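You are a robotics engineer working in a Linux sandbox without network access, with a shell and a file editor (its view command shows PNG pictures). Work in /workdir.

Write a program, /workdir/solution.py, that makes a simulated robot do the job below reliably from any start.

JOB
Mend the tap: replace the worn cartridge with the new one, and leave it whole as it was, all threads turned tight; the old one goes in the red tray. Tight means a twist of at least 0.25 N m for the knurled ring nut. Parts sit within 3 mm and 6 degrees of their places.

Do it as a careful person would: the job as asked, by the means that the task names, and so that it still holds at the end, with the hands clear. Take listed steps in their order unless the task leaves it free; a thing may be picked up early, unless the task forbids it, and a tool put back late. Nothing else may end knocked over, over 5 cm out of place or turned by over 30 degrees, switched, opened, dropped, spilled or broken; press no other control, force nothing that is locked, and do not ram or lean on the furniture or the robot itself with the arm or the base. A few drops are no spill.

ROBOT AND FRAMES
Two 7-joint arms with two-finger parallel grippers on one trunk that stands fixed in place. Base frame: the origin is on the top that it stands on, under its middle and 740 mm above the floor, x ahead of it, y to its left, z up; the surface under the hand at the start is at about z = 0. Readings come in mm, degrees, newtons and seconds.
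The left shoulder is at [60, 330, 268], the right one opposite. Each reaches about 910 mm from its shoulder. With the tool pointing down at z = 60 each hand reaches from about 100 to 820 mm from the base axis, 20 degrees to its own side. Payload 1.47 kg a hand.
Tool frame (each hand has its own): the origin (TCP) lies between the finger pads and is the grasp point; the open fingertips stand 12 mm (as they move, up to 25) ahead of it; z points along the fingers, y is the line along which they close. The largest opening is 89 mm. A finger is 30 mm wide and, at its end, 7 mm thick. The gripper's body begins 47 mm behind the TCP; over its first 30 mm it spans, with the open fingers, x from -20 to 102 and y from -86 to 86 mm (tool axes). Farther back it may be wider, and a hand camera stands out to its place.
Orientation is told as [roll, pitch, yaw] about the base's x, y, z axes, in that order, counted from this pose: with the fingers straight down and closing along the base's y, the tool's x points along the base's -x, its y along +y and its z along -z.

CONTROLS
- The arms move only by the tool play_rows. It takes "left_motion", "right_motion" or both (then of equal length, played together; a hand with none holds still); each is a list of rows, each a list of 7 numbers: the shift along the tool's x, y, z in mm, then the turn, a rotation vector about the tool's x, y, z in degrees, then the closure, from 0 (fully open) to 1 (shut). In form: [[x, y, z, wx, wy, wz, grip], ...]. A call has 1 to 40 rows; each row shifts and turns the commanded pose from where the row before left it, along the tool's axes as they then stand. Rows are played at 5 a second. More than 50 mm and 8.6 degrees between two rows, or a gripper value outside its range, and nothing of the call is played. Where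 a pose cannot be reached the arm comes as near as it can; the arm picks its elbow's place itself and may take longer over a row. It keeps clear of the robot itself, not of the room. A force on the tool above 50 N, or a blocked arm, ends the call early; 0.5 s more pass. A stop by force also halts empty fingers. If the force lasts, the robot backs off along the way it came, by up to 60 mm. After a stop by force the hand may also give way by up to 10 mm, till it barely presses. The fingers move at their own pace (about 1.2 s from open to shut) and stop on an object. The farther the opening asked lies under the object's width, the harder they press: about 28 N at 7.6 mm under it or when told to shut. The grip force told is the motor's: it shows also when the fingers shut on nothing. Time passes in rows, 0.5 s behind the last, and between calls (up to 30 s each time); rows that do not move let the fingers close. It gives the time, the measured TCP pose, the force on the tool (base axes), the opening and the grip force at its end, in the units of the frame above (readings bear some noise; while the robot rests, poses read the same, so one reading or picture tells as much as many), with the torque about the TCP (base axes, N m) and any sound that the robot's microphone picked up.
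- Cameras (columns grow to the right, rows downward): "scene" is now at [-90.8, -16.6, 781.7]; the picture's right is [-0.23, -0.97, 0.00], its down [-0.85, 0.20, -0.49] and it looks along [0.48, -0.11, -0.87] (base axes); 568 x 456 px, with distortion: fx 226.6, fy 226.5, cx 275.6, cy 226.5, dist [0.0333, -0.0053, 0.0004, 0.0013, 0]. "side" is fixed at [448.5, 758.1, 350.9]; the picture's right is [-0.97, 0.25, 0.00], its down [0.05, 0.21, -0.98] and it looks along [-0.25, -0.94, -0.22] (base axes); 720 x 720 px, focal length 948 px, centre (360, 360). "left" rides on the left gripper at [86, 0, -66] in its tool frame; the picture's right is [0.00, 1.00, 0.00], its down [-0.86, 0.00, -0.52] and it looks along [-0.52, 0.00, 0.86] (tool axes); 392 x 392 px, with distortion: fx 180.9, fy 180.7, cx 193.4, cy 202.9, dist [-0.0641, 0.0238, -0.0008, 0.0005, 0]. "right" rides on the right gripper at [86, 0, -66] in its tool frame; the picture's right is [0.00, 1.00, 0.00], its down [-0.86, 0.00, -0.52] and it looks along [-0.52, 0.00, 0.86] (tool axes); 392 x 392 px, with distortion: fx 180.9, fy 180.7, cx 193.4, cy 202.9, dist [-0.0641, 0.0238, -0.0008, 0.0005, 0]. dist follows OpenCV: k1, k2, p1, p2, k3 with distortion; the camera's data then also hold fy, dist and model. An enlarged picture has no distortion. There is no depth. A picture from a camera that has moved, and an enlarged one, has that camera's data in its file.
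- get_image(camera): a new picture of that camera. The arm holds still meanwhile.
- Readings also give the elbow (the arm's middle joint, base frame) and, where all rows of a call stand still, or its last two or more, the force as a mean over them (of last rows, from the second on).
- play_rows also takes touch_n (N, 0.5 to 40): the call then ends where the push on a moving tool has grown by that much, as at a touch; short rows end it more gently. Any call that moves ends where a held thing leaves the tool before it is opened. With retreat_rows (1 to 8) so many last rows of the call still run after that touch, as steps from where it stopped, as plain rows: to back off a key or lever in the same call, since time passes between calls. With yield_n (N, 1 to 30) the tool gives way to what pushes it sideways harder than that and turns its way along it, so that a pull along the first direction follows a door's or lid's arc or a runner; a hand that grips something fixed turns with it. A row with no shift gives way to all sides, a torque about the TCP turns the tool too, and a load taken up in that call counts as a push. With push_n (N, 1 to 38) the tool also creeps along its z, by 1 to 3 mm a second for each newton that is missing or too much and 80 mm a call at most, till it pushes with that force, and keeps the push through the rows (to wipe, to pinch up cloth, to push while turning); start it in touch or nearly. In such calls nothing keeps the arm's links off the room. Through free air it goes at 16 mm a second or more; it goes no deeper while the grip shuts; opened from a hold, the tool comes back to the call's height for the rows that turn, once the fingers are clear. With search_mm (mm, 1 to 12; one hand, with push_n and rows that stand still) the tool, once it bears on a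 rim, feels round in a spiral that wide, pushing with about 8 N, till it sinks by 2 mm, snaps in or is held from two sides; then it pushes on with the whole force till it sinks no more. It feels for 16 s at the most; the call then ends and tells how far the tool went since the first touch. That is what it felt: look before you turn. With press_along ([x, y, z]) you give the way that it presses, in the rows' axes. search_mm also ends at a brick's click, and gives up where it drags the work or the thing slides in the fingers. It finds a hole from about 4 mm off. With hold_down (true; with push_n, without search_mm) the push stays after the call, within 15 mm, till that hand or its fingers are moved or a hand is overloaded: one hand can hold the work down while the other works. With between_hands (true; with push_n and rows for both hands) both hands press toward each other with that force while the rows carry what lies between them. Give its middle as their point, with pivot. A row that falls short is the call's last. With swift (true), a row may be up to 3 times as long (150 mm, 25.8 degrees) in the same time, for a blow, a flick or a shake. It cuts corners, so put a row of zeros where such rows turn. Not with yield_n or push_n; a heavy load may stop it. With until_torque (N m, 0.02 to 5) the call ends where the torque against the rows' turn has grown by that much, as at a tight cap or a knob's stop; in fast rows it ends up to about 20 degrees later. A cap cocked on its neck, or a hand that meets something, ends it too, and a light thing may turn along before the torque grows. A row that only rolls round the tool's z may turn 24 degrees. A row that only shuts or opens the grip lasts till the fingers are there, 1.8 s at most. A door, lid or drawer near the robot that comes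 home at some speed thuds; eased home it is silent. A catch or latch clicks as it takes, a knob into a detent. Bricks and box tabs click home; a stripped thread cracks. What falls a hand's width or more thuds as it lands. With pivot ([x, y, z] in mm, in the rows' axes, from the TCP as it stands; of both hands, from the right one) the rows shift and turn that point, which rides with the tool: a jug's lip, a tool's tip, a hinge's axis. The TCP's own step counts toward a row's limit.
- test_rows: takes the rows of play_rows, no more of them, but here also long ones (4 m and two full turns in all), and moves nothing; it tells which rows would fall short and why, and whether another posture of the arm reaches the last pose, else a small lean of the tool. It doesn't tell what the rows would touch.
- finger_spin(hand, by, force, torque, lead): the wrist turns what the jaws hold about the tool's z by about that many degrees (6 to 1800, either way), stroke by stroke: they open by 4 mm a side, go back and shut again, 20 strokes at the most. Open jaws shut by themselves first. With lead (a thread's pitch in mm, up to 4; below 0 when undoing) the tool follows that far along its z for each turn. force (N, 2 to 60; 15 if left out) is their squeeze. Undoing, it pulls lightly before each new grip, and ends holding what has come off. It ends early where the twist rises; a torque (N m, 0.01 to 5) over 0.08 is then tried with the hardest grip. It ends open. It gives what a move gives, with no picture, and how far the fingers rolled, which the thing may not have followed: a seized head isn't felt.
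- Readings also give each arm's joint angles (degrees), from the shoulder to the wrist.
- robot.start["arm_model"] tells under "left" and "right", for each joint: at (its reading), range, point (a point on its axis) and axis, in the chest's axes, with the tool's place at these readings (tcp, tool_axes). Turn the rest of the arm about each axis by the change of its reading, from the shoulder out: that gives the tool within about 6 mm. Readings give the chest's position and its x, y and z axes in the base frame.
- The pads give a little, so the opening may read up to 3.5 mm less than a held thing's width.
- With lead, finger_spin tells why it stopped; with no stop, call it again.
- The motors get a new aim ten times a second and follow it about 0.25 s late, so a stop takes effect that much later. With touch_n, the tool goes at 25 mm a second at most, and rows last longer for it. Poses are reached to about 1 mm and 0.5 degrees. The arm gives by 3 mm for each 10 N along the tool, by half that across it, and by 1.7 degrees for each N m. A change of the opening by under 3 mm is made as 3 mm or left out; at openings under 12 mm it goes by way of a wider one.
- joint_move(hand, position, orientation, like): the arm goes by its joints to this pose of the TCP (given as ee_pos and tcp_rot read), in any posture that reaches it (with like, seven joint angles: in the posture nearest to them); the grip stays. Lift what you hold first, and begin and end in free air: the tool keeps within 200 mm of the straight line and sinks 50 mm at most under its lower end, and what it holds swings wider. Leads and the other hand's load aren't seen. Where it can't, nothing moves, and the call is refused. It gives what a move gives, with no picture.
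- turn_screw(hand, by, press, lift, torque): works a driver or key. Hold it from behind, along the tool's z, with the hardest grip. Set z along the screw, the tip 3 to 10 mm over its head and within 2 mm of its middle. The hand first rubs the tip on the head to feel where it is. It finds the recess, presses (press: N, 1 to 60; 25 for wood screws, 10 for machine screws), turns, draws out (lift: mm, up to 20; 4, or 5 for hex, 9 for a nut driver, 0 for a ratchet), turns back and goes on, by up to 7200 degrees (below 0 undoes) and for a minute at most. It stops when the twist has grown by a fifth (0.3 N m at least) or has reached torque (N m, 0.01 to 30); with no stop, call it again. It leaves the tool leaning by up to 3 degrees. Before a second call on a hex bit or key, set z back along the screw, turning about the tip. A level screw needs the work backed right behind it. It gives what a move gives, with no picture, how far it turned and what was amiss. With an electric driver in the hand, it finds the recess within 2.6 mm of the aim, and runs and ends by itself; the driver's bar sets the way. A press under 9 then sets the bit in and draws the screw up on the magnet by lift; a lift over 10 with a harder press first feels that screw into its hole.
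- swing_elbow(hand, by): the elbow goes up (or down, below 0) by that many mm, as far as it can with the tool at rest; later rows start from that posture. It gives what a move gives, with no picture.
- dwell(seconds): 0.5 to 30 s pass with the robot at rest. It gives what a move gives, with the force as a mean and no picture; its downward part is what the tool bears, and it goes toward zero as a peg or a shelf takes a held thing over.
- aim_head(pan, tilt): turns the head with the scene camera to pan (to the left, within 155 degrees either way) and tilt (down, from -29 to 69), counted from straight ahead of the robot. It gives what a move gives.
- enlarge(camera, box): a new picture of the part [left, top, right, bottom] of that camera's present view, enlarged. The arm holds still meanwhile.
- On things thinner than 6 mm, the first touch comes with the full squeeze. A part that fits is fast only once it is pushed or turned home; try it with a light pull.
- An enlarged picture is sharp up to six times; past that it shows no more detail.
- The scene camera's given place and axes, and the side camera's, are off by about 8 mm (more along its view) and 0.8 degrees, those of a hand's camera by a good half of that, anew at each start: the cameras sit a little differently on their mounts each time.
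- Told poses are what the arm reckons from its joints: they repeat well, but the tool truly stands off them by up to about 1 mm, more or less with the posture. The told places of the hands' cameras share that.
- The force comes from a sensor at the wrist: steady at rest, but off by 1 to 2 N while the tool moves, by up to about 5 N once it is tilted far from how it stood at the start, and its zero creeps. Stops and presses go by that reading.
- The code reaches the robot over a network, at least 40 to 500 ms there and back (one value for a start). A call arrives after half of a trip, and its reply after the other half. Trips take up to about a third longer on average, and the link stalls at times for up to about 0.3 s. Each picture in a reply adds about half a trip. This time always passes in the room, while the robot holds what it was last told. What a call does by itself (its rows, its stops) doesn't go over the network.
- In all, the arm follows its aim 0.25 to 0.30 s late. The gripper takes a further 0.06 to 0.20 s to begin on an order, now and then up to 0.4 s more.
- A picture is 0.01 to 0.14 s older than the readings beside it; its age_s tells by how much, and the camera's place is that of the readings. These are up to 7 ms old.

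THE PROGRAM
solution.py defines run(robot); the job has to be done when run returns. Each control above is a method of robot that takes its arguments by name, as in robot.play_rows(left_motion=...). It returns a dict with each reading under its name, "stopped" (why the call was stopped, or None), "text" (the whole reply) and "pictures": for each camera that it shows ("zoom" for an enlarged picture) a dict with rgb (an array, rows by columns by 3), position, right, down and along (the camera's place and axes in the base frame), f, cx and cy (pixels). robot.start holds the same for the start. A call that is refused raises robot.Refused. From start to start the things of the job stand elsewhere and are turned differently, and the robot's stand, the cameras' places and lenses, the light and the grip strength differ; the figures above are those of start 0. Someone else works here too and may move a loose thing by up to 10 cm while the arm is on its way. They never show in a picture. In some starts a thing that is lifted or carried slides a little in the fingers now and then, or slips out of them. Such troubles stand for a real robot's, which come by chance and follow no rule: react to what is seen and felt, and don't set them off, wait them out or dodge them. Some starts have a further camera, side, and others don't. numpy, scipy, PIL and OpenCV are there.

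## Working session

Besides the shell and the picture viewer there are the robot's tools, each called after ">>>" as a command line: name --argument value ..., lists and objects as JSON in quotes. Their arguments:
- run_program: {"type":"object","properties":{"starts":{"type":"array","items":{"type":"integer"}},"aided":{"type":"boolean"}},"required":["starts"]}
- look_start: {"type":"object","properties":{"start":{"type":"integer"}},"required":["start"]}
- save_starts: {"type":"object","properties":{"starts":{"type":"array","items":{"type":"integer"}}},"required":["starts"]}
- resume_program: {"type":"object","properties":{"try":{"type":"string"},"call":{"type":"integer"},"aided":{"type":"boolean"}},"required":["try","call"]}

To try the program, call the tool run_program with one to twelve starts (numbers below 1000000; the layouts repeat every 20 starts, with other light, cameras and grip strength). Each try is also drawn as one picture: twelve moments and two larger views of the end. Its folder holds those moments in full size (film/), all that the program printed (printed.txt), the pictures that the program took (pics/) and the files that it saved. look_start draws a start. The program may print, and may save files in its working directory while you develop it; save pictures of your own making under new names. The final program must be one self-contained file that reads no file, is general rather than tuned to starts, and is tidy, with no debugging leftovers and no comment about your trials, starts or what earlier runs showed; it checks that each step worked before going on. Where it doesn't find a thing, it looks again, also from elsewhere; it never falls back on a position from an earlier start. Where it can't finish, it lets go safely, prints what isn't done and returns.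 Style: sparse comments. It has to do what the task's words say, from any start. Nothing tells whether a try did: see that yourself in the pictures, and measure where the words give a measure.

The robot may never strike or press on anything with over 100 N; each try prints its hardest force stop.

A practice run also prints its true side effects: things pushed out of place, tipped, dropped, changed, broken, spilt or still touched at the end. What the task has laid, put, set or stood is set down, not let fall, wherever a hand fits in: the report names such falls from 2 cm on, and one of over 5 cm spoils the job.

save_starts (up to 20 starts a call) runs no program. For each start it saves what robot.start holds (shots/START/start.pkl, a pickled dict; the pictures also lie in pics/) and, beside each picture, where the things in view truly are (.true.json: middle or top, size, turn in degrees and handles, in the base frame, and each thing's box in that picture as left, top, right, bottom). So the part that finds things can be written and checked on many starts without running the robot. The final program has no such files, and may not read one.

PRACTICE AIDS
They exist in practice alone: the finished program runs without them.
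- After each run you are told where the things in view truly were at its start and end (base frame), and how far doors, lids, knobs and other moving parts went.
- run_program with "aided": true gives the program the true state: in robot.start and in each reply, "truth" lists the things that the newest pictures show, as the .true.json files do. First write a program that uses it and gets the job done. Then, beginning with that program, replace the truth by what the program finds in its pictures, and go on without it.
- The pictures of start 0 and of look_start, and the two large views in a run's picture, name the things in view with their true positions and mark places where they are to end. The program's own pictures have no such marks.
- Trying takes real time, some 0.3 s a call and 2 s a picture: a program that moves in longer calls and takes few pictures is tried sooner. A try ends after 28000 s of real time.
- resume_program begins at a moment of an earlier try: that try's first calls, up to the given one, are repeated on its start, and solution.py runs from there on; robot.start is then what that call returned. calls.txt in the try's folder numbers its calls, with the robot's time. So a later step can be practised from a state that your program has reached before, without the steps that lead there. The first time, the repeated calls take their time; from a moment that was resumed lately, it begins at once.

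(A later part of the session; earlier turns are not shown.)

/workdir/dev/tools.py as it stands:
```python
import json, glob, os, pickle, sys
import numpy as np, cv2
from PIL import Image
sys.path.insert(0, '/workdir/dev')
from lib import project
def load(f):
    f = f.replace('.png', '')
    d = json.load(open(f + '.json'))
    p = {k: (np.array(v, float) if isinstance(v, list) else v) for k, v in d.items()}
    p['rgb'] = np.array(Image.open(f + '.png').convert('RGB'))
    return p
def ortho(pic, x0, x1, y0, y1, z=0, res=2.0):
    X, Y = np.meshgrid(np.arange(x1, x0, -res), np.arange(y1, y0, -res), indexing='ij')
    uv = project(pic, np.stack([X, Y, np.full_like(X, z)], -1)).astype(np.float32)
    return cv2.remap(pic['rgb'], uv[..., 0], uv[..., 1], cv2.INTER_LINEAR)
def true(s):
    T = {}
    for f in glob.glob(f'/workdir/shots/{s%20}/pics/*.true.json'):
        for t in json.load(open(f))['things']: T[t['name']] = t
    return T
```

```bash
cd /workdir; cat src/2_vision.py; cat dev/calib.py; cat dev/off.py
```

```text
# Vision

class View:
    """A picture whose camera is corrected by a mounting error: a shift and a turn in its own axes."""

    def __init__(self, picture, error, green):
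        self.picture, self.green = picture, green
        axes = np.array([picture["right"], picture["down"], picture["along"]], float).T
        self.eye = picture["position"] + axes @ error[:3]
        self.axes = axes @ Rotation.from_rotvec(np.radians(error[3:])).as_matrix()
        self.fields = {}

    def project(self, points):
        local = (np.asarray(points) - self.eye) @ self.axes
        depth = np.maximum(local[..., 2], 1)
        x, y = np.clip(local[..., 0] / depth, -2, 2), np.clip(local[..., 1] / depth, -2, 2)
        if "dist" in self.picture:
            k1, k2, p1, p2, k3 = self.picture["dist"]
            r2 = x * x + y * y
            gain = 1 + r2 * (k1 + r2 * (k2 + r2 * k3))
            x, y = (x * gain + 2 * p1 * x * y + p2 * (r2 + 2 * x * x),
                    y * gain + 2 * p2 * x * y + p1 * (r2 + 2 * y * y))
        f = self.picture["f"]
        return np.stack([f * x + self.picture["cx"], self.picture.get("fy", f) * y + self.picture["cy"]], -1)

    def scale(self, point):
        return self.picture["f"] / ((point - self.eye) @ self.axes[:, 2])

    def sample(self, image, points):
        """Values of an image under a two-dimensional array of points; zero outside the picture."""
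        return cv2.remap(np.float32(image), np.float32(self.project(points)), None, cv2.INTER_LINEAR)

    def logs(self, blur):
        return np.log(cv2.GaussianBlur(np.float32(self.picture["rgb"]), (0, 0), blur) + 8)

    def tint(self):
        logs = self.logs(0.8)
        return np.dstack([logs[..., 0] - logs[..., 1], logs[..., 2] - logs[..., 1]]) - self.green

    def colour(self, name):
        red, blue = np.moveaxis(self.tint(), -1, 0)
        return {"table": np.hypot(red, blue) < 0.09,
                "paper": np.hypot(red - 0.15, blue - 0.12) < 0.09,
                "wood": (abs(red - 0.33) < 0.13) & (abs(blue + 0.22) < 0.18),
                "red": (red > 0.45) & (blue > -0.15),
                "blue": blue - red > 0.35,
                "brass": (blue < -0.45) & (red > 0.1)}[name]

    def edges(self, blur):
        """Edge direction as a unit vector at twice its angle, so that light and dark sides agree."""
        if blur not in self.fields:
            logs = self.logs(1.4)
            gx, gy = cv2.Sobel(logs, -1, 1, 0) / 8, cv2.Sobel(logs, -1, 0, 1) / 8
            xx, yy, xy = (gx * gx).sum(2), (gy * gy).sum(2), (gx * gy).sum(2)
            field = np.dstack([yy - xx, -2 * xy]) / (xx + yy + 0.03 ** 2)[..., None]
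            self.fields[blur] = cv2.GaussianBlur(field, (0, 0), blur)
        return self.fields[blur]

    def agreement(self, outline, pose, shifts, blur):
        """How well the picture's edges follow an outline at a pose, for each of the shifts."""
        points = pose(outline[0])
        along = self.project(points + 0.1 * outline[1] @ pose.axes.T) - self.project(points)
        angle = 2 * np.arctan2(along[:, 1], along[:, 0])
        found = self.sample(self.edges(blur), points + shifts[:, None])
        return (found[..., 0] @ np.cos(angle) + found[..., 1] @ np.sin(angle)) / len(points)


def fit(views, shape, guesses, reach, free="xy"):
    """The pose near the guesses that fits the views best, and its score from 0 to 1.

    free names what is refined: shifts along x, y, z and turns a, b, c about them.
    """
    def outlines(pose):
        return [shape.outline(pose.inverse()(view.eye)) for view in views]

    def scores(lines, pose, shifts, blur):
        return np.mean([v.agreement(line, pose, shifts, blur) for v, line in zip(views, lines)], 0)

    def varied(pose, values):
        change = np.zeros(6)
        change[["xyzabc".index(name) for name in free]] = values
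        turn = Rotation.from_rotvec(np.radians(2 * change[3:])).as_matrix()
        return Pose(pose.origin + change[:3], turn @ pose.axes)

    def refine(pose):
        for blur, size in ((coarse, step), (0.8, 0.5)):
            lines = outlines(pose)
            simplex = size * np.vstack([np.zeros(len(free)), np.eye(len(free))])
            best = minimize(lambda x: -scores(lines, varied(pose, x), np.zeros((1, 3)), blur)[0], simplex[0],
                            method="Nelder-Mead", options=dict(initial_simplex=simplex, xatol=0.05, fatol=1e-3))
            pose = varied(pose, best.x)
        return pose, -best.fun

    step, coarse = (1.5, 2.5) if max(reach) <= 12 else (2.5, 5)
    shifts = lattice(*(around(r, step) for r in reach))
    rough = []
    for guess in guesses:
        values = scores(outlines(guess), guess, shifts, coarse)
        rough.append((Pose(guess.origin + shifts[values.argmax()], guess.axes), values.max()))
    rough.sort(key=lambda item: -item[1])
    return max((refine(pose) for pose, _ in rough[:4]), key=lambda item: item[1])


def find_lug(view, pose):
    """The cartridge's pose turned so that x points at its red lug, or None if no lug shows."""
    lug = lattice((15.5, 16.7, 17.8), np.linspace(-2.2, 2.2, 7), (32, 35, 38, 40))
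    points = np.array([pose(lug @ turned(angle).T) for angle in range(360)])
    red = view.sample(np.clip(view.tint()[..., 0] / 0.5, 0, 1) * ~view.colour("brass"), points).mean(1)
    contrast = red - np.maximum(np.roll(red, 25), np.roll(red, -25))
    peak = int(ndimage.gaussian_filter1d(contrast, 2, mode="wrap").argmax())
    return Pose(pose.origin, pose.axes @ turned(peak)) if contrast[peak] > 0.35 else None


class Plan:
    """Colours of several views laid on a level plane."""

    STEP = 4
    XS, YS = np.arange(-100, 800, STEP), np.arange(-500, 700, STEP)

    def __init__(self, views, height):
        self.views = views
        self.points = lattice(self.XS, self.YS, [height]).reshape(len(self.XS), len(self.YS), 3)

    def layer(self, colour):
        return np.max([view.sample(view.colour(colour), self.points) for view in self.views], 0)

    def match(self, patches, headings, region):
        """The pose at which patches (colour, weight, x0, x1, half width) collect most, and that sum."""
        offsets = around(260, self.STEP)
        window = lattice(offsets, offsets, [0]).reshape(len(offsets), len(offsets), 3)
        layers = {colour: self.layer(colour) for colour, *_ in patches}
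        allowed, best = region.gap(self.points) <= 0, (None, -1)
        for heading in headings:
            x, y = window @ unit(heading), window @ unit(heading + 90)
            total = 0
            for colour, weight, x0, x1, half in patches:
                kernel = np.float32((x > x0) & (x < x1) & (abs(y) < half))
                total = total + cv2.filter2D(layers[colour], -1, kernel * weight / kernel.sum())
            total = np.where(allowed, total, -1)
            if total.max() > best[1]:
                near = ndimage.label(total > total.max() - 0.01)[0]
                place = self.points[near == near.flat[total.argmax()]].mean(0) * FLAT
                best = Pose(place, turned(heading)), total.max()
        return best
import sys,glob,pickle; sys.path.insert(0,'/workdir/dev')
from tools import *
from lib import rot, Rot
from scipy.optimize import least_squares
from scipy import ndimage as ndi
def dots(z):
    l=np.log(cv2.GaussianBlur(z['rgb'].astype(np.float32),(0,0),1.5)+8); s=l[...,0]-l[...,2]; g=l[...,0]-l[...,1]
    def blobs(m,w):
        lab,n=ndi.label(m); out=[]
        for k in range(1,n+1):
            ys,xs=np.nonzero(lab==k)
            if len(xs)<150: continue
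            pts=np.c_[xs,ys].astype(float); ev=np.linalg.eigvalsh(np.cov(pts.T))
            if len(xs)/(4*np.pi*np.sqrt(ev.prod()))>0.93 and ev[0]/ev[1]>0.3: out.append((pts.mean(0),len(xs)))
        return out
    best=None
    for th in (0.3,0.2,0.12):
        for a,na in blobs(g>th,s):
            for b,nb in blobs(-s>th,s):
                d=np.linalg.norm(a-b)/np.sqrt((na+nb)/2)
                if 1.1<d<2.3 and 0.6<na/nb<1.6: return a,b,na,nb
def fix(pic,x):
    p=dict(pic); A=np.array([pic['right'],pic['down'],pic['along']]).T
    p['position']=pic['position']+A@x[:3]; B=A@Rot.from_rotvec(np.radians(x[3:6])).as_matrix()
    p['right'],p['down'],p['along']=B.T; return p
def calibrate(L,zfree=False):
    obs=[(r['zoom'],dots(r['zoom'])) for r in L if r['tag'] in('cal','before mixer lever')]; obs=[o for o in obs if o[1]]
    tap=np.array(L[3]['T']['chrome dome']['centre'][:2],float)
    def res(x):
        out=[]
        for z,(a,b,_,_) in obs:
            p=fix(z,x); d=x[9]*np.array([-np.sin(x[8]),np.cos(x[8]),0]); c=np.array([*x[6:8],171+x[10]]); k=np.linalg.norm(c-p['position'])/p['f']
            out+=[*(project(p,c+d)-a)*k/0.2,*(project(p,c-d)-b)*k/0.2]
        return np.r_[out,x[:3]/5,x[3:6]/0.6,x[10]/(5 if zfree else 0.01)]
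    s=least_squares(res,np.r_[np.zeros(6),tap,0,4,0]); return s.x,tap,len(obs),np.abs(s.fun[:-7]).max()*0.2
if __name__=='__main__':
  for run in sorted(glob.glob('runs/01[346]_*')):
    if not os.path.exists(run+'/log.pkl'): continue
    L=pickle.load(open(run+'/log.pkl','rb')); r=L[1]; R=rot(r['rpy'][2],r['rpy'][1],r['rpy'][0])
    x,tap,n,e=calibrate(L); y=calibrate(L,True)[0]
    print(run[5:],R.T@(r['pic']['position']-r['pos']),n,x[:6],'tap',x[6:8]-tap,'yaw %.1f half %.2f err %.2f'%(np.degrees(x[8]),x[9],e),'zfree %.1f'%y[10])
import sys,glob,pickle,os,time
sys.path.insert(0,'/workdir/dev')
for f in sorted(glob.glob('/workdir/src/[12]_*.py')): exec(open(f).read())
np.set_printoptions(precision=1, suppress=True, linewidth=170)
from PIL import Image
SH={'mixer lever':LEVER,'chrome dome':DOME,'knurled ring nut':NUT,'worn cartridge':CARTRIDGE,'new cartridge':CARTRIDGE}
def tpose(T,name):
    t=T[name]; off={"mixer lever": 33.5, "new cartridge": 1.5, "worn cartridge": 1.5}.get(name, 0)
    return Pose(np.array([*t['centre'][:2],t['foot_top_z'][0]])-off*unit(t['yaw']-90),turned(t['yaw']-90))
def green(L):
    v=View(L[1]['pic'],np.zeros(6),0); return np.median(v.tint()[:220].reshape(-1,2),0)
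def draw(v,shape,pose,txt=''):
    im=cv2.resize(v.picture['rgb'],None,fx=1,fy=1).copy()
    for u in v.project(pose(shape.outline(pose.inverse()(v.eye))[0])): cv2.circle(im,tuple(np.int32(np.round(u))),1,(255,0,255),-1)
    cv2.putText(im,txt,(4,16),0,0.5,(255,255,0),1); return im
def sheet(ims,cols=5,size=392):
    ims=[cv2.resize(i,(size,size),interpolation=cv2.INTER_AREA) for i in ims]; cols=min(cols,len(ims)); ims+=[ims[0]*0]*(-len(ims)%cols)
    Image.fromarray(np.vstack([np.hstack(ims[i:i+cols]) for i in range(0,len(ims),cols)])).save('/tmp/a.png')
```

```bash
cd /workdir; cat dev/lib.py; cat dev/world.py; cat mk
```

```text
import math, pickle
import numpy as np, cv2
from scipy.spatial.transform import Rotation as Rot
import builtins, re
def print(*a):
    t = " ".join(map(str, a))
    t = re.sub(r"\((left|right) hand\): the force on the tool changed[^\"']*row's line, as far along as the tool got", "TOUCH", t)
    t = re.sub(r"'name': |'size': \[[^]]*\], ", "", t)
    open("log.txt", "a").write(t + "\n")
np.set_printoptions(precision=2, suppress=True, linewidth=160)
DOWN = np.diag([-1.0, 1.0, -1.0])
def rot(yaw=0.0, pitch=0.0, roll=0.0):
    return Rot.from_euler("xyz", [roll, pitch, yaw], degrees=True).as_matrix() @ DOWN
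def rpy(R):
    return Rot.from_matrix(R @ DOWN).as_euler("xyz", degrees=True)
def truth(r):
    t = r["truth"]
    if isinstance(t, dict): t = t.get("things", t)
    return {x["name"]: x for x in t}
class Hand:
    def __init__(s, robot, side):
        s.robot, s.side = robot, side
        s.take(robot.start); s.sync(); s.grip = max(0, 1 - s.width / 88.8)
    def take(s, r):
        s.r = r
        g = lambda k: r[s.side + "_" + k]
        s.pos = np.array(g("ee_pos"), float); s.rpy = np.array(g("tcp_rot"), float)
        s.force = np.array(g("contact_force"), float); s.torque = np.array(g("ft_torque"), float)
        s.width = g("gripper_width"); s.gf = g("grasp_force"); s.q = np.array(g("joint angles"))
        return r
    def sync(s):
        s.p = s.pos.copy(); s.R = rot(s.rpy[2], s.rpy[1], s.rpy[0])
    def show(s, tag=""):
        extra = [l for l in s.r["text"].split("\n") if not l.startswith(("t:", "left_", "right_", "chest", "head", "left j", "right j"))]
        print(f"{tag}: t={s.r['t']:.1f} pos={s.pos} rpy={s.rpy} cz={s.p[2]:.1f} F={s.force} T={s.torque} w={s.width} gf={s.gf} ", [e.replace("(right hand): the force on the tool changed by as much as was asked; the commanded pose now lies on the row's line, as far along as the tool got","TOUCH")[:260] for e in extra] or "")
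    def rows(s, p, R, grip, step, turn):
        d = np.asarray(p, float) - s.p
        w = Rot.from_matrix(s.R.T @ R).as_rotvec()
        n = max(1, math.ceil(max(np.linalg.norm(d) / step, np.degrees(np.linalg.norm(w)) / turn)))
        out, Rk = [], s.R
        for k in range(n):
            out.append([*map(float, Rk.T @ d / n), *map(float, np.degrees(w / n)), grip])
            Rk = Rk @ Rot.from_rotvec(w / n).as_matrix()
        return out
    def play(s, rows, **kw):
        return s.take(s.robot.play_rows(**{s.side + "_motion": rows}, **kw))
    def go(s, p=None, R=None, grip=None, step=35, turn=8, hold=0, **kw):
        p = s.p if p is None else np.asarray(p, float); R = s.R if R is None else R
        if grip is not None: s.grip = grip
        rows = s.rows(p, R, s.grip, step, turn) + [[0, 0, 0, 0, 0, 0, s.grip]] * hold
        for i in range(0, len(rows), 40):
            r = s.play(rows[i:i + 40], **kw)
            if r["stopped"]:
                s.sync(); return r
        s.p, s.R = p.copy(), R
        return r
    def jaw(s, mm, hold=1):
        s.grip = float(np.clip(1 - mm / 88.8, 0, 1))
        return s.play([[0, 0, 0, 0, 0, 0, s.grip]] * (1 + hold))
def project(pic, P):
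    d = np.asarray(P, float) - pic["position"]
    x, y, z = d @ pic["right"], d @ pic["down"], d @ pic["along"]
    x, y = x / z, y / z
    if "dist" in pic:
        k1, k2, p1, p2, k3 = pic["dist"]; r2 = x * x + y * y; g = 1 + k1 * r2 + k2 * r2 ** 2 + k3 * r2 ** 3
        x, y = x * g + 2 * p1 * x * y + p2 * (r2 + 2 * x * x), y * g + p1 * (r2 + 2 * y * y) + 2 * p2 * x * y
    return np.stack([pic["f"] * x + pic["cx"], pic.get("fy", pic["f"]) * y + pic["cy"]], -1)
def zoom(robot, cam, pic, P, half):
    u, v = project(pic, P); h = half * pic["f"] / ((np.asarray(P) - pic["position"]) @ pic["along"])
    return robot.enlarge(camera=cam, box=[int(u - h), int(v - h), int(u + h), int(v + h)])

def unit(deg):
    return np.array([math.cos(math.radians(deg)), math.sin(math.radians(deg))])
def wrap(deg):
    return (deg + 180) % 360 - 180
def block(xs, ys, hs):
    return np.array([(x, y, -h) for x in xs for y in ys for h in hs], float)
def hull(opening):
    w = opening / 2
    parts = [block([-20, 0, 20], [-45, -22, 0, 22, 45], [47]), block([-38, 0, 38], [-50, -25, 0, 25, 50], [77, 120, 160]),
             block([70, 87, 104], [-20, 0, 20], [47, 75, 100]), block([50], [-12, 12], [90, 130]), block([-50, 0, 50], [-50, 0, 50], [200, 250])]
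    for s in (-1, 1):
        parts += [block([-15, 0, 15], [s * w, s * (w + 12)], [-24, -10, 5]), block([-14, 14], [s * w, s * (w + 24)], [22]),
                  block([-14, 14], [s * (w + 21), s * (w + 42)], [42, 60, 77])]
    return np.vstack(parts)
class World:
    def __init__(s):
        s.solids = {"robot": [("post", (60, 330), 66, 340), ("post", (60, -330), 66, 340), ("post", (0, 0), 54, 45),
                              ("box", (0, 0), 0, (80, 28), 110), ("box", (-40, 0), 0, (55, 25), 800)]}
    def gap(s, P, skip=()):
        best = np.full(P.shape[:-1], 1e3)
        for name, solids in s.solids.items():
            if name in skip: continue
            for kind, c, *rest in solids:
                d = P[..., :2] - c
                if kind == "post":
                    flat = np.linalg.norm(d, axis=-1) - rest[0]
                else:
                    a, b = d @ unit(rest[0]), d @ unit(rest[0] + 90)
                    ea, eb = np.abs(a) - rest[1][0], np.abs(b) - rest[1][1]
                    flat = np.hypot(np.maximum(ea, 0), np.maximum(eb, 0)) + np.minimum(np.maximum(ea, eb), 0)
                up = P[..., 2] - rest[-1]
                g = np.hypot(np.maximum(flat, 0), np.maximum(up, 0)) + np.minimum(np.maximum(flat, up), 0)
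                if kind == "sheet":
                    g = np.maximum(g, P[..., 2] * 0.451 - (a + rest[1][0]) * 0.892)
                best = np.minimum(best, g)
        return best
    def room(s, p, R, pts, skip=()):
        return float(s.gap(np.asarray(p) + pts @ R.T, skip).min())
#!/bin/sh
cat /workdir/dev/lib.py "$@" > /workdir/solution.py
```

```bash
cd /workdir; cat dev/a2.py; echo ------; cat dev/a3.py
```

```text
def az(p): return math.degrees(math.atan2(p[1] - 330, p[0] - 60))
def run(robot):
    T = truth(robot.start)
    tap = np.array(T["chrome dome"]["centre"]); tap[2] = 0
    L, R = Hand(robot, "left"), Hand(robot, "right")
    W = World(); up = lambda z: np.array([0, 0, z], float)
    R.go([R.p[0], R.p[1], 330]); R.go([470, min(R.p[1], -60), 330], rot(-15)); R.go([470, max(tap[1] - 510, -420), 330], rot(-40), grip=1); R.show("R park"); print(R.q, R.r["right_elbow"])
    L.go([L.p[0], L.p[1], 330])
    y = L.q[6] + 180 + az(L.pos); st = {"yaw": y + wrap(L.rpy[2] - y)}; print("yaw0", st, L.q)
    def elbow():
        e = np.array(L.r["left_elbow"][:2]) - [60, 330]; off = e @ unit(az(L.pos) + 90)
        if abs(off) > 70:
            L.take(robot.swing_elbow(hand="left", by=150)); e = np.array(L.r["left_elbow"][:2]) - [60, 330]
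            print("  elbow", round(off), "->", round(e @ unit(az(L.pos) + 90)), L.q, L.pos - L.p)
    def look(tag, P=None, half=45):
        r = robot.get_image(camera="left"); T.update(truth(r)); pic = r["pictures"]["left"]
        rec = {"tag": tag, "pic": pic, "pos": L.pos, "rpy": L.rpy, "w": L.width}
        if P is not None:
            z = zoom(robot, "left", pic, P, half); rec["zoom"] = z["pictures"]["zoom"]; T.update(truth(z))
        rec["T"] = dict(T); log.append(rec)
    log = []
    def turn_to(p, yaw, **kw):
        p0, y0 = L.p.copy(), st["yaw"]; n = int(abs(yaw - y0) // 150) + 1
        for k in range(1, n + 1):
            r = L.go(p0 + (np.asarray(p) - p0) * k / n, rot(y0 + (yaw - y0) * k / n), **kw)
            if r["stopped"] or "reach" in r["text"] or "leant" in r["text"]: L.show("!!travel"); print(L.q)
            if r["stopped"]: lost(st.get("held", "mixer lever"))
        st["yaw"] = yaw; elbow()
    def travel(p, yaw, load=0, skip=(), **kw):
        pts = hull(max(L.width, 88.8 * (1 - kw.get("grip", L.grip))))
        if load: pts = np.vstack([pts, block([-25, 25], [-25, 25], [-load])])
        for z in np.arange(max(L.p[2], p[2]), 341, 15):
            if all(W.room([*(L.p[:2] + (np.asarray(p[:2]) - L.p[:2]) * t), z], rot(st["yaw"] + (yaw - st["yaw"]) * t), pts, skip) > 15 for t in np.linspace(0, 1, 15)): break
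        if z > L.p[2] + 1:
            if L.go([*L.p[:2], z])["stopped"]: lost(st["held"])
        turn_to([*p[:2], z], yaw, **kw)
        if z > p[2] + 1:
            if L.go(p)["stopped"]: lost(st["held"])
        if np.linalg.norm(L.pos - p) > 2.5: L.show("!!short"); raise RuntimeError("short")
    def yaws(p, opts=None):
        mid = 180 + az(p)
        return [y for y in (opts if opts is not None else range(-90, 330, 10)) if abs(y - mid) < 140]
    def axis(name):
        t = T[name]; c = np.array(t["centre"][:2]); off = {"mixer lever": 33.5, "new cartridge": 1.5, "worn cartridge": 1.5}.get(name, 0)
        return np.array([*(c - off * unit(t["yaw"] - 90)), 0])
    def rel(name):
        t = T[name]; a = axis(name); a[2] = t["foot_top_z"][0]
        return f"{name}: in hand {L.R.T @ (a - L.pos)} yaw {wrap(t['yaw'] + 90 - L.rpy[2]):.0f} tilt {t['tilt']}"
    def settap(top): W.solids["tap"] = [("box", tap[:2], 0, (57, 86), 16), ("post", tap[:2], 26, top), ("box", tap[:2] - [65, 0], 0, (60, 12), 171 if top > 165 else 82)]
    settap(171)
    l = T["leaflet"]; W.solids["leaflet"] = [("sheet", np.array(l["centre"][:2]), l["yaw"] + 90, (97, 210), 266)]
    turn_to([300, 100, 330], 20); look("survey1"); robot.aim_head(pan=10, tilt=62)
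    turn_to([230, -20, 330], 0); look("survey2")
    mid = 180 + az(tap); front = max(0, mid - 125)
    def settray(): t = T["red tray"]; W.solids["tray"] = [("box", np.array(t["centre"][:2]), t["yaw"], (65, 50), 25), ("post", np.array(t["centre"][:2]), 30, 84)]
    settray()
    W.solids["new cartridge"] = [("post", axis("new cartridge")[:2], 17, 78)]
    for yaw, dz in ((mid - 120, 290), (mid - 120, 205), (mid, 205), (mid + 120, 205), (mid + 60, 290)):
        if True:
            travel(tap + up(dz), yaw); look("cal", tap + up(171), 25)
    def bear(sign, most, far, name):
        z0, f0 = L.pos[2], zero.copy(); peak = 0
        for k in range(30):
            f = L.force - f0
            L.go(L.p + [0.1 * f[0], 0.1 * f[1], sign * 1.8], hold=2)
            f = L.force - f0; peak = max(peak, abs(f[2]))
            if "heard" in L.r["text"] or abs(f[2]) > most or abs(L.pos[2] - z0) > far: break
        L.show(f"{name} k={k} peak={peak:.1f} moved={L.pos[2] - z0:.1f}")
        return "heard" in L.r["text"]
    def relax(): L.go(L.pos.copy())
    def spot(name, opening, z, opts):
        pts = hull(opening); best = None
        foot = block([-22, 22], [-22, 22], [-z]) if name != "mixer lever" else block([21, -21, -55, -88], [-18, 18], [-z])
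        for x in range(130, int(tap[0]) + 300, 20):
            for y in range(int(tap[1]) - 360, int(tap[1]) + 200, 20):
                p = np.array([x, y, z], float)
                if np.hypot(x - 60, y - 330) < 240: continue
                for yw in yaws(p, opts):
                    g = min(W.room(p, rot(yw), pts), W.room(p, rot(yw), foot) - 15)
                    c = np.linalg.norm(p - tap) + 10 * max(0, 35 - g) + 0.2 * abs(yw - 180 - az(p))
                    if best is None or c < best[0]: best = (c, p, yw, g)
        print(name, "spot", best[1:]); return best[1] * [1, 1, 0], best[2]
    def lost(name):
        if L.r["stopped"] or L.width < 15:
            L.show("!!LOST " + name); robot.dwell(seconds=2); look("lost"); T.update(truth(robot.get_image(camera="scene"))); print("!!", T[name]); raise RuntimeError("lost")
    def put(name, p, yaw, z, opening, r, h):
        st["held"] = name; look("held " + name, L.pos + up(-10), 45); print(rel(name))
        travel(p + up(z + 14), yaw, load=z); look("held " + name, L.pos + up(-10), 45); print(rel(name), L.width)
        L.go(p + up(z - 10), step=1.5, touch_n=3); print("  down at", L.pos[2], "expected", z)
        L.jaw(opening); L.go(p + up(z + 60), step=20); look("put " + name, p + up(h / 2), 50); print("  ", T[name])
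        W.solids[name] = [("post", p[:2], r, h)] + ([("box", p[:2] + 50 * unit(yaw), yaw, (40, 11), 27)] if name == "mixer lever" else [])
    def fetch(name, z, opening, want, opts=None):
        st["held"] = name; W.solids.pop(name); p = axis(name)
        for k in range(3):
            if name == "mixer lever": y0 = T[name]["yaw"] + 90; opts = [y0 - 180, y0 + 180, y0 + 540]
            yw = max(yaws(p, opts), key=lambda y: min(W.room(p + up(z), rot(y), hull(opening)), 25) - 0.02 * abs(y - 180 - az(p)))
            print(name, "yaw", yw, "room", round(W.room(p + up(z), rot(yw), hull(opening))))
            travel(p + up(z + 60), yw, grip=1 - opening / 88.8); look("fetch " + name, p + up(20), 55)
            q = axis(name)
            if np.linalg.norm(q - p) < 2.5: break
            print("!!MOVED", name, p, q); p = q
        L.go(q + up(z), step=15, touch_n=6)
        if L.r["stopped"]: L.show("!!touch")
        look("at " + name); 
        if np.linalg.norm(axis(name) - q) > 2.5: print("!!MOVED late", name, q, axis(name))
        L.jaw(0, 2); look("gripped " + name, L.pos + up(-10), 45); print(rel(name), L.width, L.gf)
        L.go(q + up(z + 30)); lost(name)
    try:
        for name, z, opening, top, r, h, zt in (("mixer lever", 167, 62, 160, 21, 27, 23), ("chrome dome", 131, 70, 160, 26, 33, 26)):
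            st["held"] = name; travel(tap + up(215), 180, grip=1 - opening / 88.8); look("before " + name, tap + up(z), 45)
            L.go(tap + up(z), step=15, touch_n=6); zero = L.force.copy(); L.jaw(0, 2); L.show("grip " + name); look("seated " + name, L.pos + up(-10), 45)
            bear(1, 40, 8, "pull " + name)
            L.go(tap + up(z + (30 if z > 150 else 65)), step=10); lost(name); settap(top)
            p, yw = spot(name, opening, zt, range(0, 330, 30))
            put(name, p, yw, zt, opening, r, h)
        name = "knurled ring nut"
        st["held"] = name
        travel(tap + up(200), mid - 80, grip=1 - 62 / 88.8); look("before nut", tap + up(125), 45); L.go(tap + up(132), step=15, touch_n=6)
        z = 132.0
        for k in range(12):
            turn_to(tap + up(z), mid - 80, turn=23); zero = L.force.copy(); L.jaw(0, 1); f1 = L.force - zero
            z += 160 / 360 * 1.5
            L.go(tap + up(z - 0.33), rot(mid)); t1 = L.torque.copy(); L.go(tap + up(z), rot(mid + 80)); st["yaw"] = mid + 80; f2 = L.force - zero
            z0 = L.pos[2]; L.go(tap + up(z + 2.5), hold=2); f3 = L.force - zero; rise = L.pos[2] - z0
            T.update(truth(robot.get_image(camera="left"))) if k in (0, 5, 6, 7, 8) else None
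            print("undo", k, f1, t1, f2, f3, round(rise, 1), L.width, T[name]["yaw"], T[name]["foot_top_z"], "heard" in L.r["text"])
            if rise > 1.5 and f3[2] > -2.2: break
            L.go(tap + up(z)); L.jaw(56, 0)
        L.go(tap + up(192), step=10); lost(name)
        p, yw = spot(name, 64, 24, range(0, 330, 30)); put(name, p, yw, 24, 64, 22, 18)
        name = "worn cartridge"
        st["held"] = name; travel(tap + up(200), front, grip=1 - 40 / 88.8); look("before old", tap + up(130), 45); L.go(tap + up(149), step=15, touch_n=6); zero = L.force.copy(); L.jaw(0, 2); look("seated old", L.pos + up(-25), 50)
        bear(1, 40, 8, "pull old"); L.go(tap + up(200), step=6); lost(name); settap(118)
        t = T["red tray"]; p = np.array([*t["centre"][:2], 0]); W.solids["tray"].pop()
        yw = max(yaws(p), key=lambda y: min(W.room(p + up(71), rot(y), hull(40)), 25) - 0.02 * abs(y - 180 - az(p)))
        travel(p + up(120), yw, load=67); look("tray"); q = np.array([*T["red tray"]["centre"][:2], 0])
        if np.linalg.norm(q - p) > 2.5: print("!!MOVED tray", p, q)
        W.solids["tray"] = []; put(name, q, yw, 71, 40, 17, 82); settray()
        name = "new cartridge"
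        p = axis(name); yw = 0
        yw = 180 + az(p); q = p + [*(86 * unit(yw)), 0]; travel(q + up(150 if W.room(q + up(150), rot(yw), hull(40)) > 20 else 300), yw); look("over new", p + up(40), 30)
        fetch(name, 67, 40, T[name]["yaw"] + 90)
        rel_lug = wrap(T[name]["yaw"] + 90 - st["yaw"]); yw = mid + float(np.clip(wrap(-rel_lug - mid), -165, 165))
        travel(tap + up(200), yw, load=67); look("held new", L.pos + up(-25), 50); print(rel(name), L.width)
        zero = L.force.copy(); L.go(tap + up(165), step=3, touch_n=4); L.show("touch new")
        bear(-1, 22, 60, "push new"); relax(); L.jaw(40); settap(160)
        travel(tap + up(200), front); look("new in", tap + up(130), 45); print(T[name])
        name = "knurled ring nut"
        fetch(name, 24, 64, 0); travel(tap + up(190), mid + 80, load=24); look("held nut", L.pos + up(-10), 45); print(rel(name), L.width)
        zero = L.force.copy(); L.go(tap + up(128), step=3, touch_n=3); L.show("touch nut")
        z = L.pos[2]; hits = 0
        for k in range(14):
            if k: turn_to(tap + up(z), mid + 80, turn=23); zero = L.force.copy(); L.jaw(0, 1)
            z0 = L.pos[2]
            for y in (mid, mid - 80):
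                L.go(tap + up(z - 1.5 - (mid + 80 - y) / 240), rot(y), until_torque=0.25, turn=6)
                if L.r["stopped"]: break
            st["yaw"] = mid + wrap(L.rpy[2] - mid); z += L.pos[2] - z0 if k == 0 else -(mid + 80 - st["yaw"]) / 240
            stop = L.r["stopped"]
            print("do up", k, L.force - zero, L.torque, L.pos, round(st["yaw"] - mid), L.width, stop, "heard" in L.r["text"])
            if stop:
                for j in range(4):
                    st["yaw"] -= 1; L.go(None, rot(st["yaw"]), hold=2); print("   snug", L.torque, round(wrap(L.rpy[2] - mid), 1))
                    if L.torque[2] > 0.38: break
            L.go(tap + up(L.pos[2]), rot(L.rpy[2])); L.jaw(56, 0)
            if stop and j < 3: break
        L.go(tap + up(200)); look("nut on", tap + up(125), 45); print(T[name])
        for name, z, zt, opening, tip in (("chrome dome", 131, 26, 70, 26), ("mixer lever", 167, 23, 62, 12)):
            fetch(name, zt, opening, 0)
            yw = mid + wrap(-wrap(T[name]["yaw"] + 90 - st["yaw"]) - mid) if name != "chrome dome" else 180
            travel(tap + up(z + (65 if z < 150 else 30)), yw, load=zt); look("held " + name, L.pos + up(-10), 45); print(rel(name), L.width)
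            zero = L.force.copy(); L.go(tap + up(z - 5), step=3, touch_n=3); L.show("touch " + name)
            ok = bear(-1, 14, 6, "push " + name); relax(); L.jaw(opening)
            top = 138 if z < 150 else 171
            L.go(tap + up(top + 36)); L.jaw(tip); zero = L.force.copy(); L.go(tap + up(top + 15), step=2, touch_n=3); L.show("tips")
            bear(-1, 40 if not ok else 10, 6, "press " + name); L.go(tap + up(215)); L.jaw(opening); look("on " + name, tap + up(top), 45); print(T[name])
        L.go(tap + up(300))
    except Exception as e:
        import traceback; print("!!EXC", traceback.format_exc()[-600:])
    finally:
        pickle.dump(log, open("log.pkl", "wb"))
------

def az(p): return math.degrees(math.atan2(p[1] - 330, p[0] - 60))
def run(robot):
    T = truth(robot.start)
    tap = np.array(T["chrome dome"]["centre"]); tap[2] = 0
    L, R = Hand(robot, "left"), Hand(robot, "right")
    W = World(); up = lambda z: np.array([0, 0, z], float)
    R.go([R.p[0], R.p[1], 330]); R.go([470, min(R.p[1], -60), 330], rot(-15)); R.go([470, max(tap[1] - 510, -420), 330], rot(-40), grip=1); R.show("R park"); print(R.q, R.r["right_elbow"])
    L.go([L.p[0], L.p[1], 330])
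    y = L.q[6] + 180 + az(L.pos); st = {"yaw": y + wrap(L.rpy[2] - y)}; print("yaw0", st, L.q)
    def elbow():
        e = np.array(L.r["left_elbow"][:2]) - [60, 330]; off = e @ unit(az(L.pos) + 90)
        if abs(off) > 70:
            L.take(robot.swing_elbow(hand="left", by=150)); e = np.array(L.r["left_elbow"][:2]) - [60, 330]
            print("  elbow", round(off), "->", round(e @ unit(az(L.pos) + 90)), L.q, L.pos - L.p)
    def look(tag, P=None, half=45):
        r = robot.get_image(camera="left"); T.update(truth(r)); pic = r["pictures"]["left"]
        rec = {"tag": tag, "pic": pic, "pos": L.pos, "rpy": L.rpy, "w": L.width}
        if P is not None:
            z = zoom(robot, "left", pic, P, half); rec["zoom"] = z["pictures"]["zoom"]; T.update(truth(z))
        rec["T"] = dict(T); log.append(rec)
    log = []
    def turn_to(p, yaw, **kw):
        p0, y0 = L.p.copy(), st["yaw"]; n = int(abs(yaw - y0) // 150) + 1
        for k in range(1, n + 1):
            r = L.go(p0 + (np.asarray(p) - p0) * k / n, rot(y0 + (yaw - y0) * k / n), **kw)
            if r["stopped"] or "reach" in r["text"] or "leant" in r["text"]: L.show("!!travel"); print(L.q)
            if r["stopped"]: lost(st.get("held", "mixer lever"))
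        st["yaw"] = yaw; elbow()
    def travel(p, yaw, load=0, skip=(), **kw):
        pts = hull(max(L.width, 88.8 * (1 - kw.get("grip", L.grip))))
        if load: pts = np.vstack([pts, block([-25, 25], [-25, 25], [-load])])
        for z in np.arange(max(L.p[2], p[2]), 341, 15):
            if all(W.room([*(L.p[:2] + (np.asarray(p[:2]) - L.p[:2]) * t), z], rot(st["yaw"] + (yaw - st["yaw"]) * t), pts, skip) > 15 for t in np.linspace(0, 1, 15)): break
        step = 14 if load else 35
        if z > L.p[2] + 1:
            if L.go([*L.p[:2], z], step=step)["stopped"]: lost(st["held"])
        turn_to([*p[:2], z], yaw, step=step, **kw)
        if z > p[2] + 1:
            if L.go(p, step=step)["stopped"]: lost(st["held"])
        if np.linalg.norm(L.pos - p) > 2.5:
            L.show("!!short"); print(L.q, L.r["left_elbow"]); L.go(hold=3); L.show("!!short2")
            if np.linalg.norm(L.pos - p) > 6: raise RuntimeError("short")
    def yaws(p, opts=None):
        mid = 180 + az(p)
        return [y for y in (opts if opts is not None else range(-90, 330, 10)) if abs(y - mid) < 140]
    def axis(name):
        t = T[name]; c = np.array(t["centre"][:2]); off = {"mixer lever": 33.5, "new cartridge": 1.5, "worn cartridge": 1.5}.get(name, 0)
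        return np.array([*(c - off * unit(t["yaw"] - 90)), 0])
    def rel(name):
        t = T[name]; a = axis(name); a[2] = t["foot_top_z"][0]
        return f"{name}: in hand {L.R.T @ (a - L.pos)} yaw {wrap(t['yaw'] + 90 - L.rpy[2]):.0f} tilt {t['tilt']}"
    def settap(top): W.solids["tap"] = [("box", tap[:2], 0, (57, 86), 16), ("post", tap[:2], 26, top), ("box", tap[:2] - [65, 0], 0, (60, 12), 171 if top > 165 else 82)]
    settap(171)
    l = T["leaflet"]; W.solids["leaflet"] = [("sheet", np.array(l["centre"][:2]), l["yaw"] + 90, (97, 210), 266)]
    turn_to([300, 100, 330], 20); look("survey1"); robot.aim_head(pan=10, tilt=62)
    turn_to([230, -20, 330], 0); look("survey2")
    mid = 180 + az(tap); front = max(0, mid - 125)
    def settray(): t = T["red tray"]; W.solids["tray"] = [("box", np.array(t["centre"][:2]), t["yaw"], (65, 50), 25), ("post", np.array(t["centre"][:2]), 30, 84)]
    settray()
    W.solids["new cartridge"] = [("post", axis("new cartridge")[:2], 17, 78)]
    for yaw, dz in ((mid - 120, 290), (mid - 120, 205), (mid, 205), (mid + 120, 205), (mid + 60, 290)):
        if True:
            travel(tap + up(dz), yaw); look("cal", tap + up(171), 25)
    def bear(sign, most, far, name):
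        z0, f0 = L.pos[2], zero.copy(); peak = 0
        for k in range(30):
            f = L.force - f0
            L.go(L.p + [0.1 * f[0], 0.1 * f[1], sign * 1.8], hold=2)
            f = L.force - f0; peak = max(peak, abs(f[2]))
            if "heard" in L.r["text"] or abs(f[2]) > most or abs(L.pos[2] - z0) > far: break
        L.show(f"{name} k={k} peak={peak:.1f} moved={L.pos[2] - z0:.1f}")
        return "heard" in L.r["text"]
    def relax(): L.go(L.pos.copy())
    def spot(name, opening, z, opts):
        pts = hull(opening); best = None
        foot = block([-22, 22], [-22, 22], [-z]) if name != "mixer lever" else block([21, -21, -55, -88], [-18, 18], [-z])
        for x in range(130, int(tap[0]) + 300, 20):
            for y in range(int(tap[1]) - 360, int(tap[1]) + 200, 20):
                p = np.array([x, y, z], float)
                if np.hypot(x - 60, y - 330) < 240 or np.hypot(x, y) < 190 or y > tap[1] + 60: continue
                for yw in yaws(p, opts):
                    g = min(W.room(p, rot(yw), pts), W.room(p, rot(yw), foot) - 15)
                    c = np.linalg.norm(p - tap) + 10 * max(0, 35 - g) + 0.2 * abs(yw - 180 - az(p))
                    if best is None or c < best[0]: best = (c, p, yw, g)
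        print(name, "spot", best[1:]); return best[1] * [1, 1, 0], best[2]
    def lost(name):
        if L.r["stopped"] or L.width < 15:
            L.show("!!LOST " + name); print("!!", truth(robot.get_image(camera="left")).get(name)); robot.dwell(seconds=2); look("lost"); T.update(truth(robot.get_image(camera="scene"))); print("!!", T[name]); raise RuntimeError("lost")
    def put(name, p, yaw, z, opening, r, h):
        st["held"] = name; look("held " + name, L.pos + up(-10), 45); print(rel(name))
        travel(p + up(z + 14), yaw, load=z); look("held " + name, L.pos + up(-10), 45); print(rel(name), L.width)
        L.go(p + up(z - 10), step=1.5, touch_n=3); print("  down at", L.pos[2], "expected", z)
        L.jaw(opening); L.go(p + up(z + 60), step=20); look("put " + name, p + up(h / 2), 50); print("  ", T[name])
        W.solids[name] = [("post", p[:2], r, h)] + ([("box", p[:2] + 50 * unit(yaw), yaw, (40, 11), 27)] if name == "mixer lever" else [])
    def fetch(name, z, opening, want, opts=None):
        st["held"] = name; W.solids.pop(name); p = axis(name)
        for k in range(3):
            if name == "mixer lever": y0 = T[name]["yaw"] + 90; opts = [y0 - 180, y0 + 180, y0 + 540]
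            yw = max(yaws(p, opts), key=lambda y: min(W.room(p + up(z), rot(y), hull(opening)), 25) - 0.02 * abs(y - 180 - az(p)))
            print(name, "yaw", yw, "room", round(W.room(p + up(z), rot(yw), hull(opening))))
            travel(p + up(z + 60), yw, grip=1 - opening / 88.8); look("fetch " + name, p + up(20), 55)
            q = axis(name)
            if np.linalg.norm(q - p) < 2.5: break
            print("!!MOVED", name, p, q); p = q
        L.go(q + up(z), step=15, touch_n=6)
        if L.r["stopped"]: L.show("!!touch")
        look("at " + name); 
        if np.linalg.norm(axis(name) - q) > 2.5: print("!!MOVED late", name, q, axis(name))
        L.jaw(0, 2); look("gripped " + name, L.pos + up(-10), 45); print(rel(name), L.width, L.gf)
        L.go(q + up(z + 30)); lost(name)
    try:
        for name, z, opening, top, r, h, zt in (("mixer lever", 167, 62, 160, 21, 27, 23), ("chrome dome", 131, 70, 160, 26, 33, 26)):
            st["held"] = name; travel(tap + up(215), 180, grip=1 - opening / 88.8); look("before " + name, tap + up(z), 45)
            L.go(tap + up(z), step=15, touch_n=6); zero = L.force.copy(); L.jaw(0, 2); L.show("grip " + name); look("seated " + name, L.pos + up(-10), 45)
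            bear(1, 40, 8, "pull " + name)
            L.go(tap + up(z + (30 if z > 150 else 65)), step=10); lost(name); settap(top)
            p, yw = spot(name, opening, zt, range(0, 330, 30))
            put(name, p, yw, zt, opening, r, h)
        name = "knurled ring nut"
        st["held"] = name
        travel(tap + up(200), mid - 80, grip=1 - 62 / 88.8); look("before nut", tap + up(125), 45); L.go(tap + up(132), step=15, touch_n=6)
        z = 132.0
        for k in range(12):
            turn_to(tap + up(z), mid - 80, turn=23); zero = L.force.copy(); L.jaw(0, 1); f1 = L.force - zero
            z += 160 / 360 * 1.5
            L.go(tap + up(z - 0.33), rot(mid)); t1 = L.torque.copy(); L.go(tap + up(z), rot(mid + 80)); st["yaw"] = mid + 80; f2 = L.force - zero
            z0 = L.pos[2]; L.go(tap + up(z + 2.5), hold=2); f3 = L.force - zero; rise = L.pos[2] - z0
            T.update(truth(robot.get_image(camera="left"))) if k in (0, 5, 6, 7, 8) else None
            print("undo", k, f1, t1, f2, f3, round(rise, 1), L.width, T[name]["yaw"], T[name]["foot_top_z"], "heard" in L.r["text"])
            if rise > 1.5 and f3[2] > -2.2: break
            L.go(tap + up(z)); L.jaw(56, 0)
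        L.go(tap + up(192), step=10); lost(name)
        p, yw = spot(name, 64, 24, range(0, 330, 30)); put(name, p, yw, 24, 64, 22, 18)
        name = "worn cartridge"
        st["held"] = name; travel(tap + up(200), front, grip=1 - 40 / 88.8); look("before old", tap + up(130), 45); L.go(tap + up(149), step=15, touch_n=6); zero = L.force.copy(); L.jaw(0, 2); look("seated old", L.pos + up(-25), 50)
        bear(1, 40, 8, "pull old"); L.go(tap + up(200), step=6); lost(name); settap(118)
        t = T["red tray"]; p = np.array([*t["centre"][:2], 0]); W.solids["tray"].pop()
        yw = max(yaws(p), key=lambda y: min(W.room(p + up(71), rot(y), hull(40)), 25) - 0.02 * abs(y - 180 - az(p)))
        travel(p + up(120), yw, load=67); look("tray"); q = np.array([*T["red tray"]["centre"][:2], 0])
        if np.linalg.norm(q - p) > 2.5: print("!!MOVED tray", p, q)
        W.solids["tray"] = []; put(name, q, yw, 71, 40, 17, 82); settray()
        name = "new cartridge"
        p = axis(name); yw = 0
        yw = 180 + az(p); q = p + [*(86 * unit(yw)), 0]; travel(q + up(150 if W.room(q + up(150), rot(yw), hull(40)) > 20 else 300), yw); look("over new", p + up(40), 30)
        fetch(name, 67, 40, T[name]["yaw"] + 90)
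        rel_lug = wrap(T[name]["yaw"] + 90 - st["yaw"]); yw = mid + float(np.clip(wrap(-rel_lug - mid), -165, 165))
        travel(tap + up(200), yw, load=67); look("held new", L.pos + up(-25), 50); print(rel(name), L.width)
        zero = L.force.copy(); L.go(tap + up(165), step=3, touch_n=4); L.show("touch new")
        bear(-1, 22, 60, "push new"); relax(); L.jaw(40); settap(160)
        travel(tap + up(200), front); look("new in", tap + up(130), 45); print(T[name])
        name = "knurled ring nut"
        fetch(name, 24, 64, 0); travel(tap + up(190), mid + 80, load=24); look("held nut", L.pos + up(-10), 45); print(rel(name), L.width)
        zero = L.force.copy(); L.go(tap + up(128), step=3, touch_n=3); L.show("touch nut")
        z = L.pos[2]; hits = 0
        for k in range(14):
            if k: turn_to(tap + up(z), mid + 80, turn=23); zero = L.force.copy(); L.jaw(0, 1)
            z0 = L.pos[2]
            for y in (mid, mid - 80):
                L.go(tap + up(z - 1.5 - (mid + 80 - y) / 240), rot(y), until_torque=0.25, turn=6)
                if L.r["stopped"]: break
            st["yaw"] = mid + wrap(L.rpy[2] - mid); z += L.pos[2] - z0 if k == 0 else -(mid + 80 - st["yaw"]) / 240
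            stop = L.r["stopped"]
            print("do up", k, L.force - zero, L.torque, L.pos, round(st["yaw"] - mid), L.width, stop, "heard" in L.r["text"])
            if stop:
                for j in range(4):
                    st["yaw"] -= 1; L.go(None, rot(st["yaw"]), hold=2); print("   snug", L.torque, round(wrap(L.rpy[2] - mid), 1))
                    if L.torque[2] > 0.38: break
            L.go(tap + up(L.pos[2]), rot(L.rpy[2])); L.jaw(56, 0)
            if stop and j < 3: break
        L.go(tap + up(200)); look("nut on", tap + up(125), 45); print(T[name])
        for name, z, zt, opening, tip in (("chrome dome", 131, 26, 70, 26), ("mixer lever", 167, 23, 62, 12)):
            fetch(name, zt, opening, 0)
            yw = mid + wrap(-wrap(T[name]["yaw"] + 90 - st["yaw"]) - mid) if name != "chrome dome" else 180
            travel(tap + up(z + (65 if z < 150 else 30)), yw, load=zt); look("held " + name, L.pos + up(-10), 45); print(rel(name), L.width)
            zero = L.force.copy(); L.go(tap + up(z - 5), step=3, touch_n=3); L.show("touch " + name)
            ok = bear(-1, 14, 6, "push " + name); relax(); L.jaw(opening)
            top = 138 if z < 150 else 171
            L.go(tap + up(top + 36)); L.jaw(tip); zero = L.force.copy(); L.go(tap + up(top + 15), step=2, touch_n=3); L.show("tips")
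            bear(-1, 40 if not ok else 10, 6, "press " + name); L.go(tap + up(215)); L.jaw(opening); look("on " + name, tap + up(top), 45); print(T[name])
        L.go(tap + up(300))
    except Exception as e:
        import traceback; print("!!EXC", traceback.format_exc()[-600:])
    finally:
        pickle.dump(log, open("log.pkl", "wb"))
```

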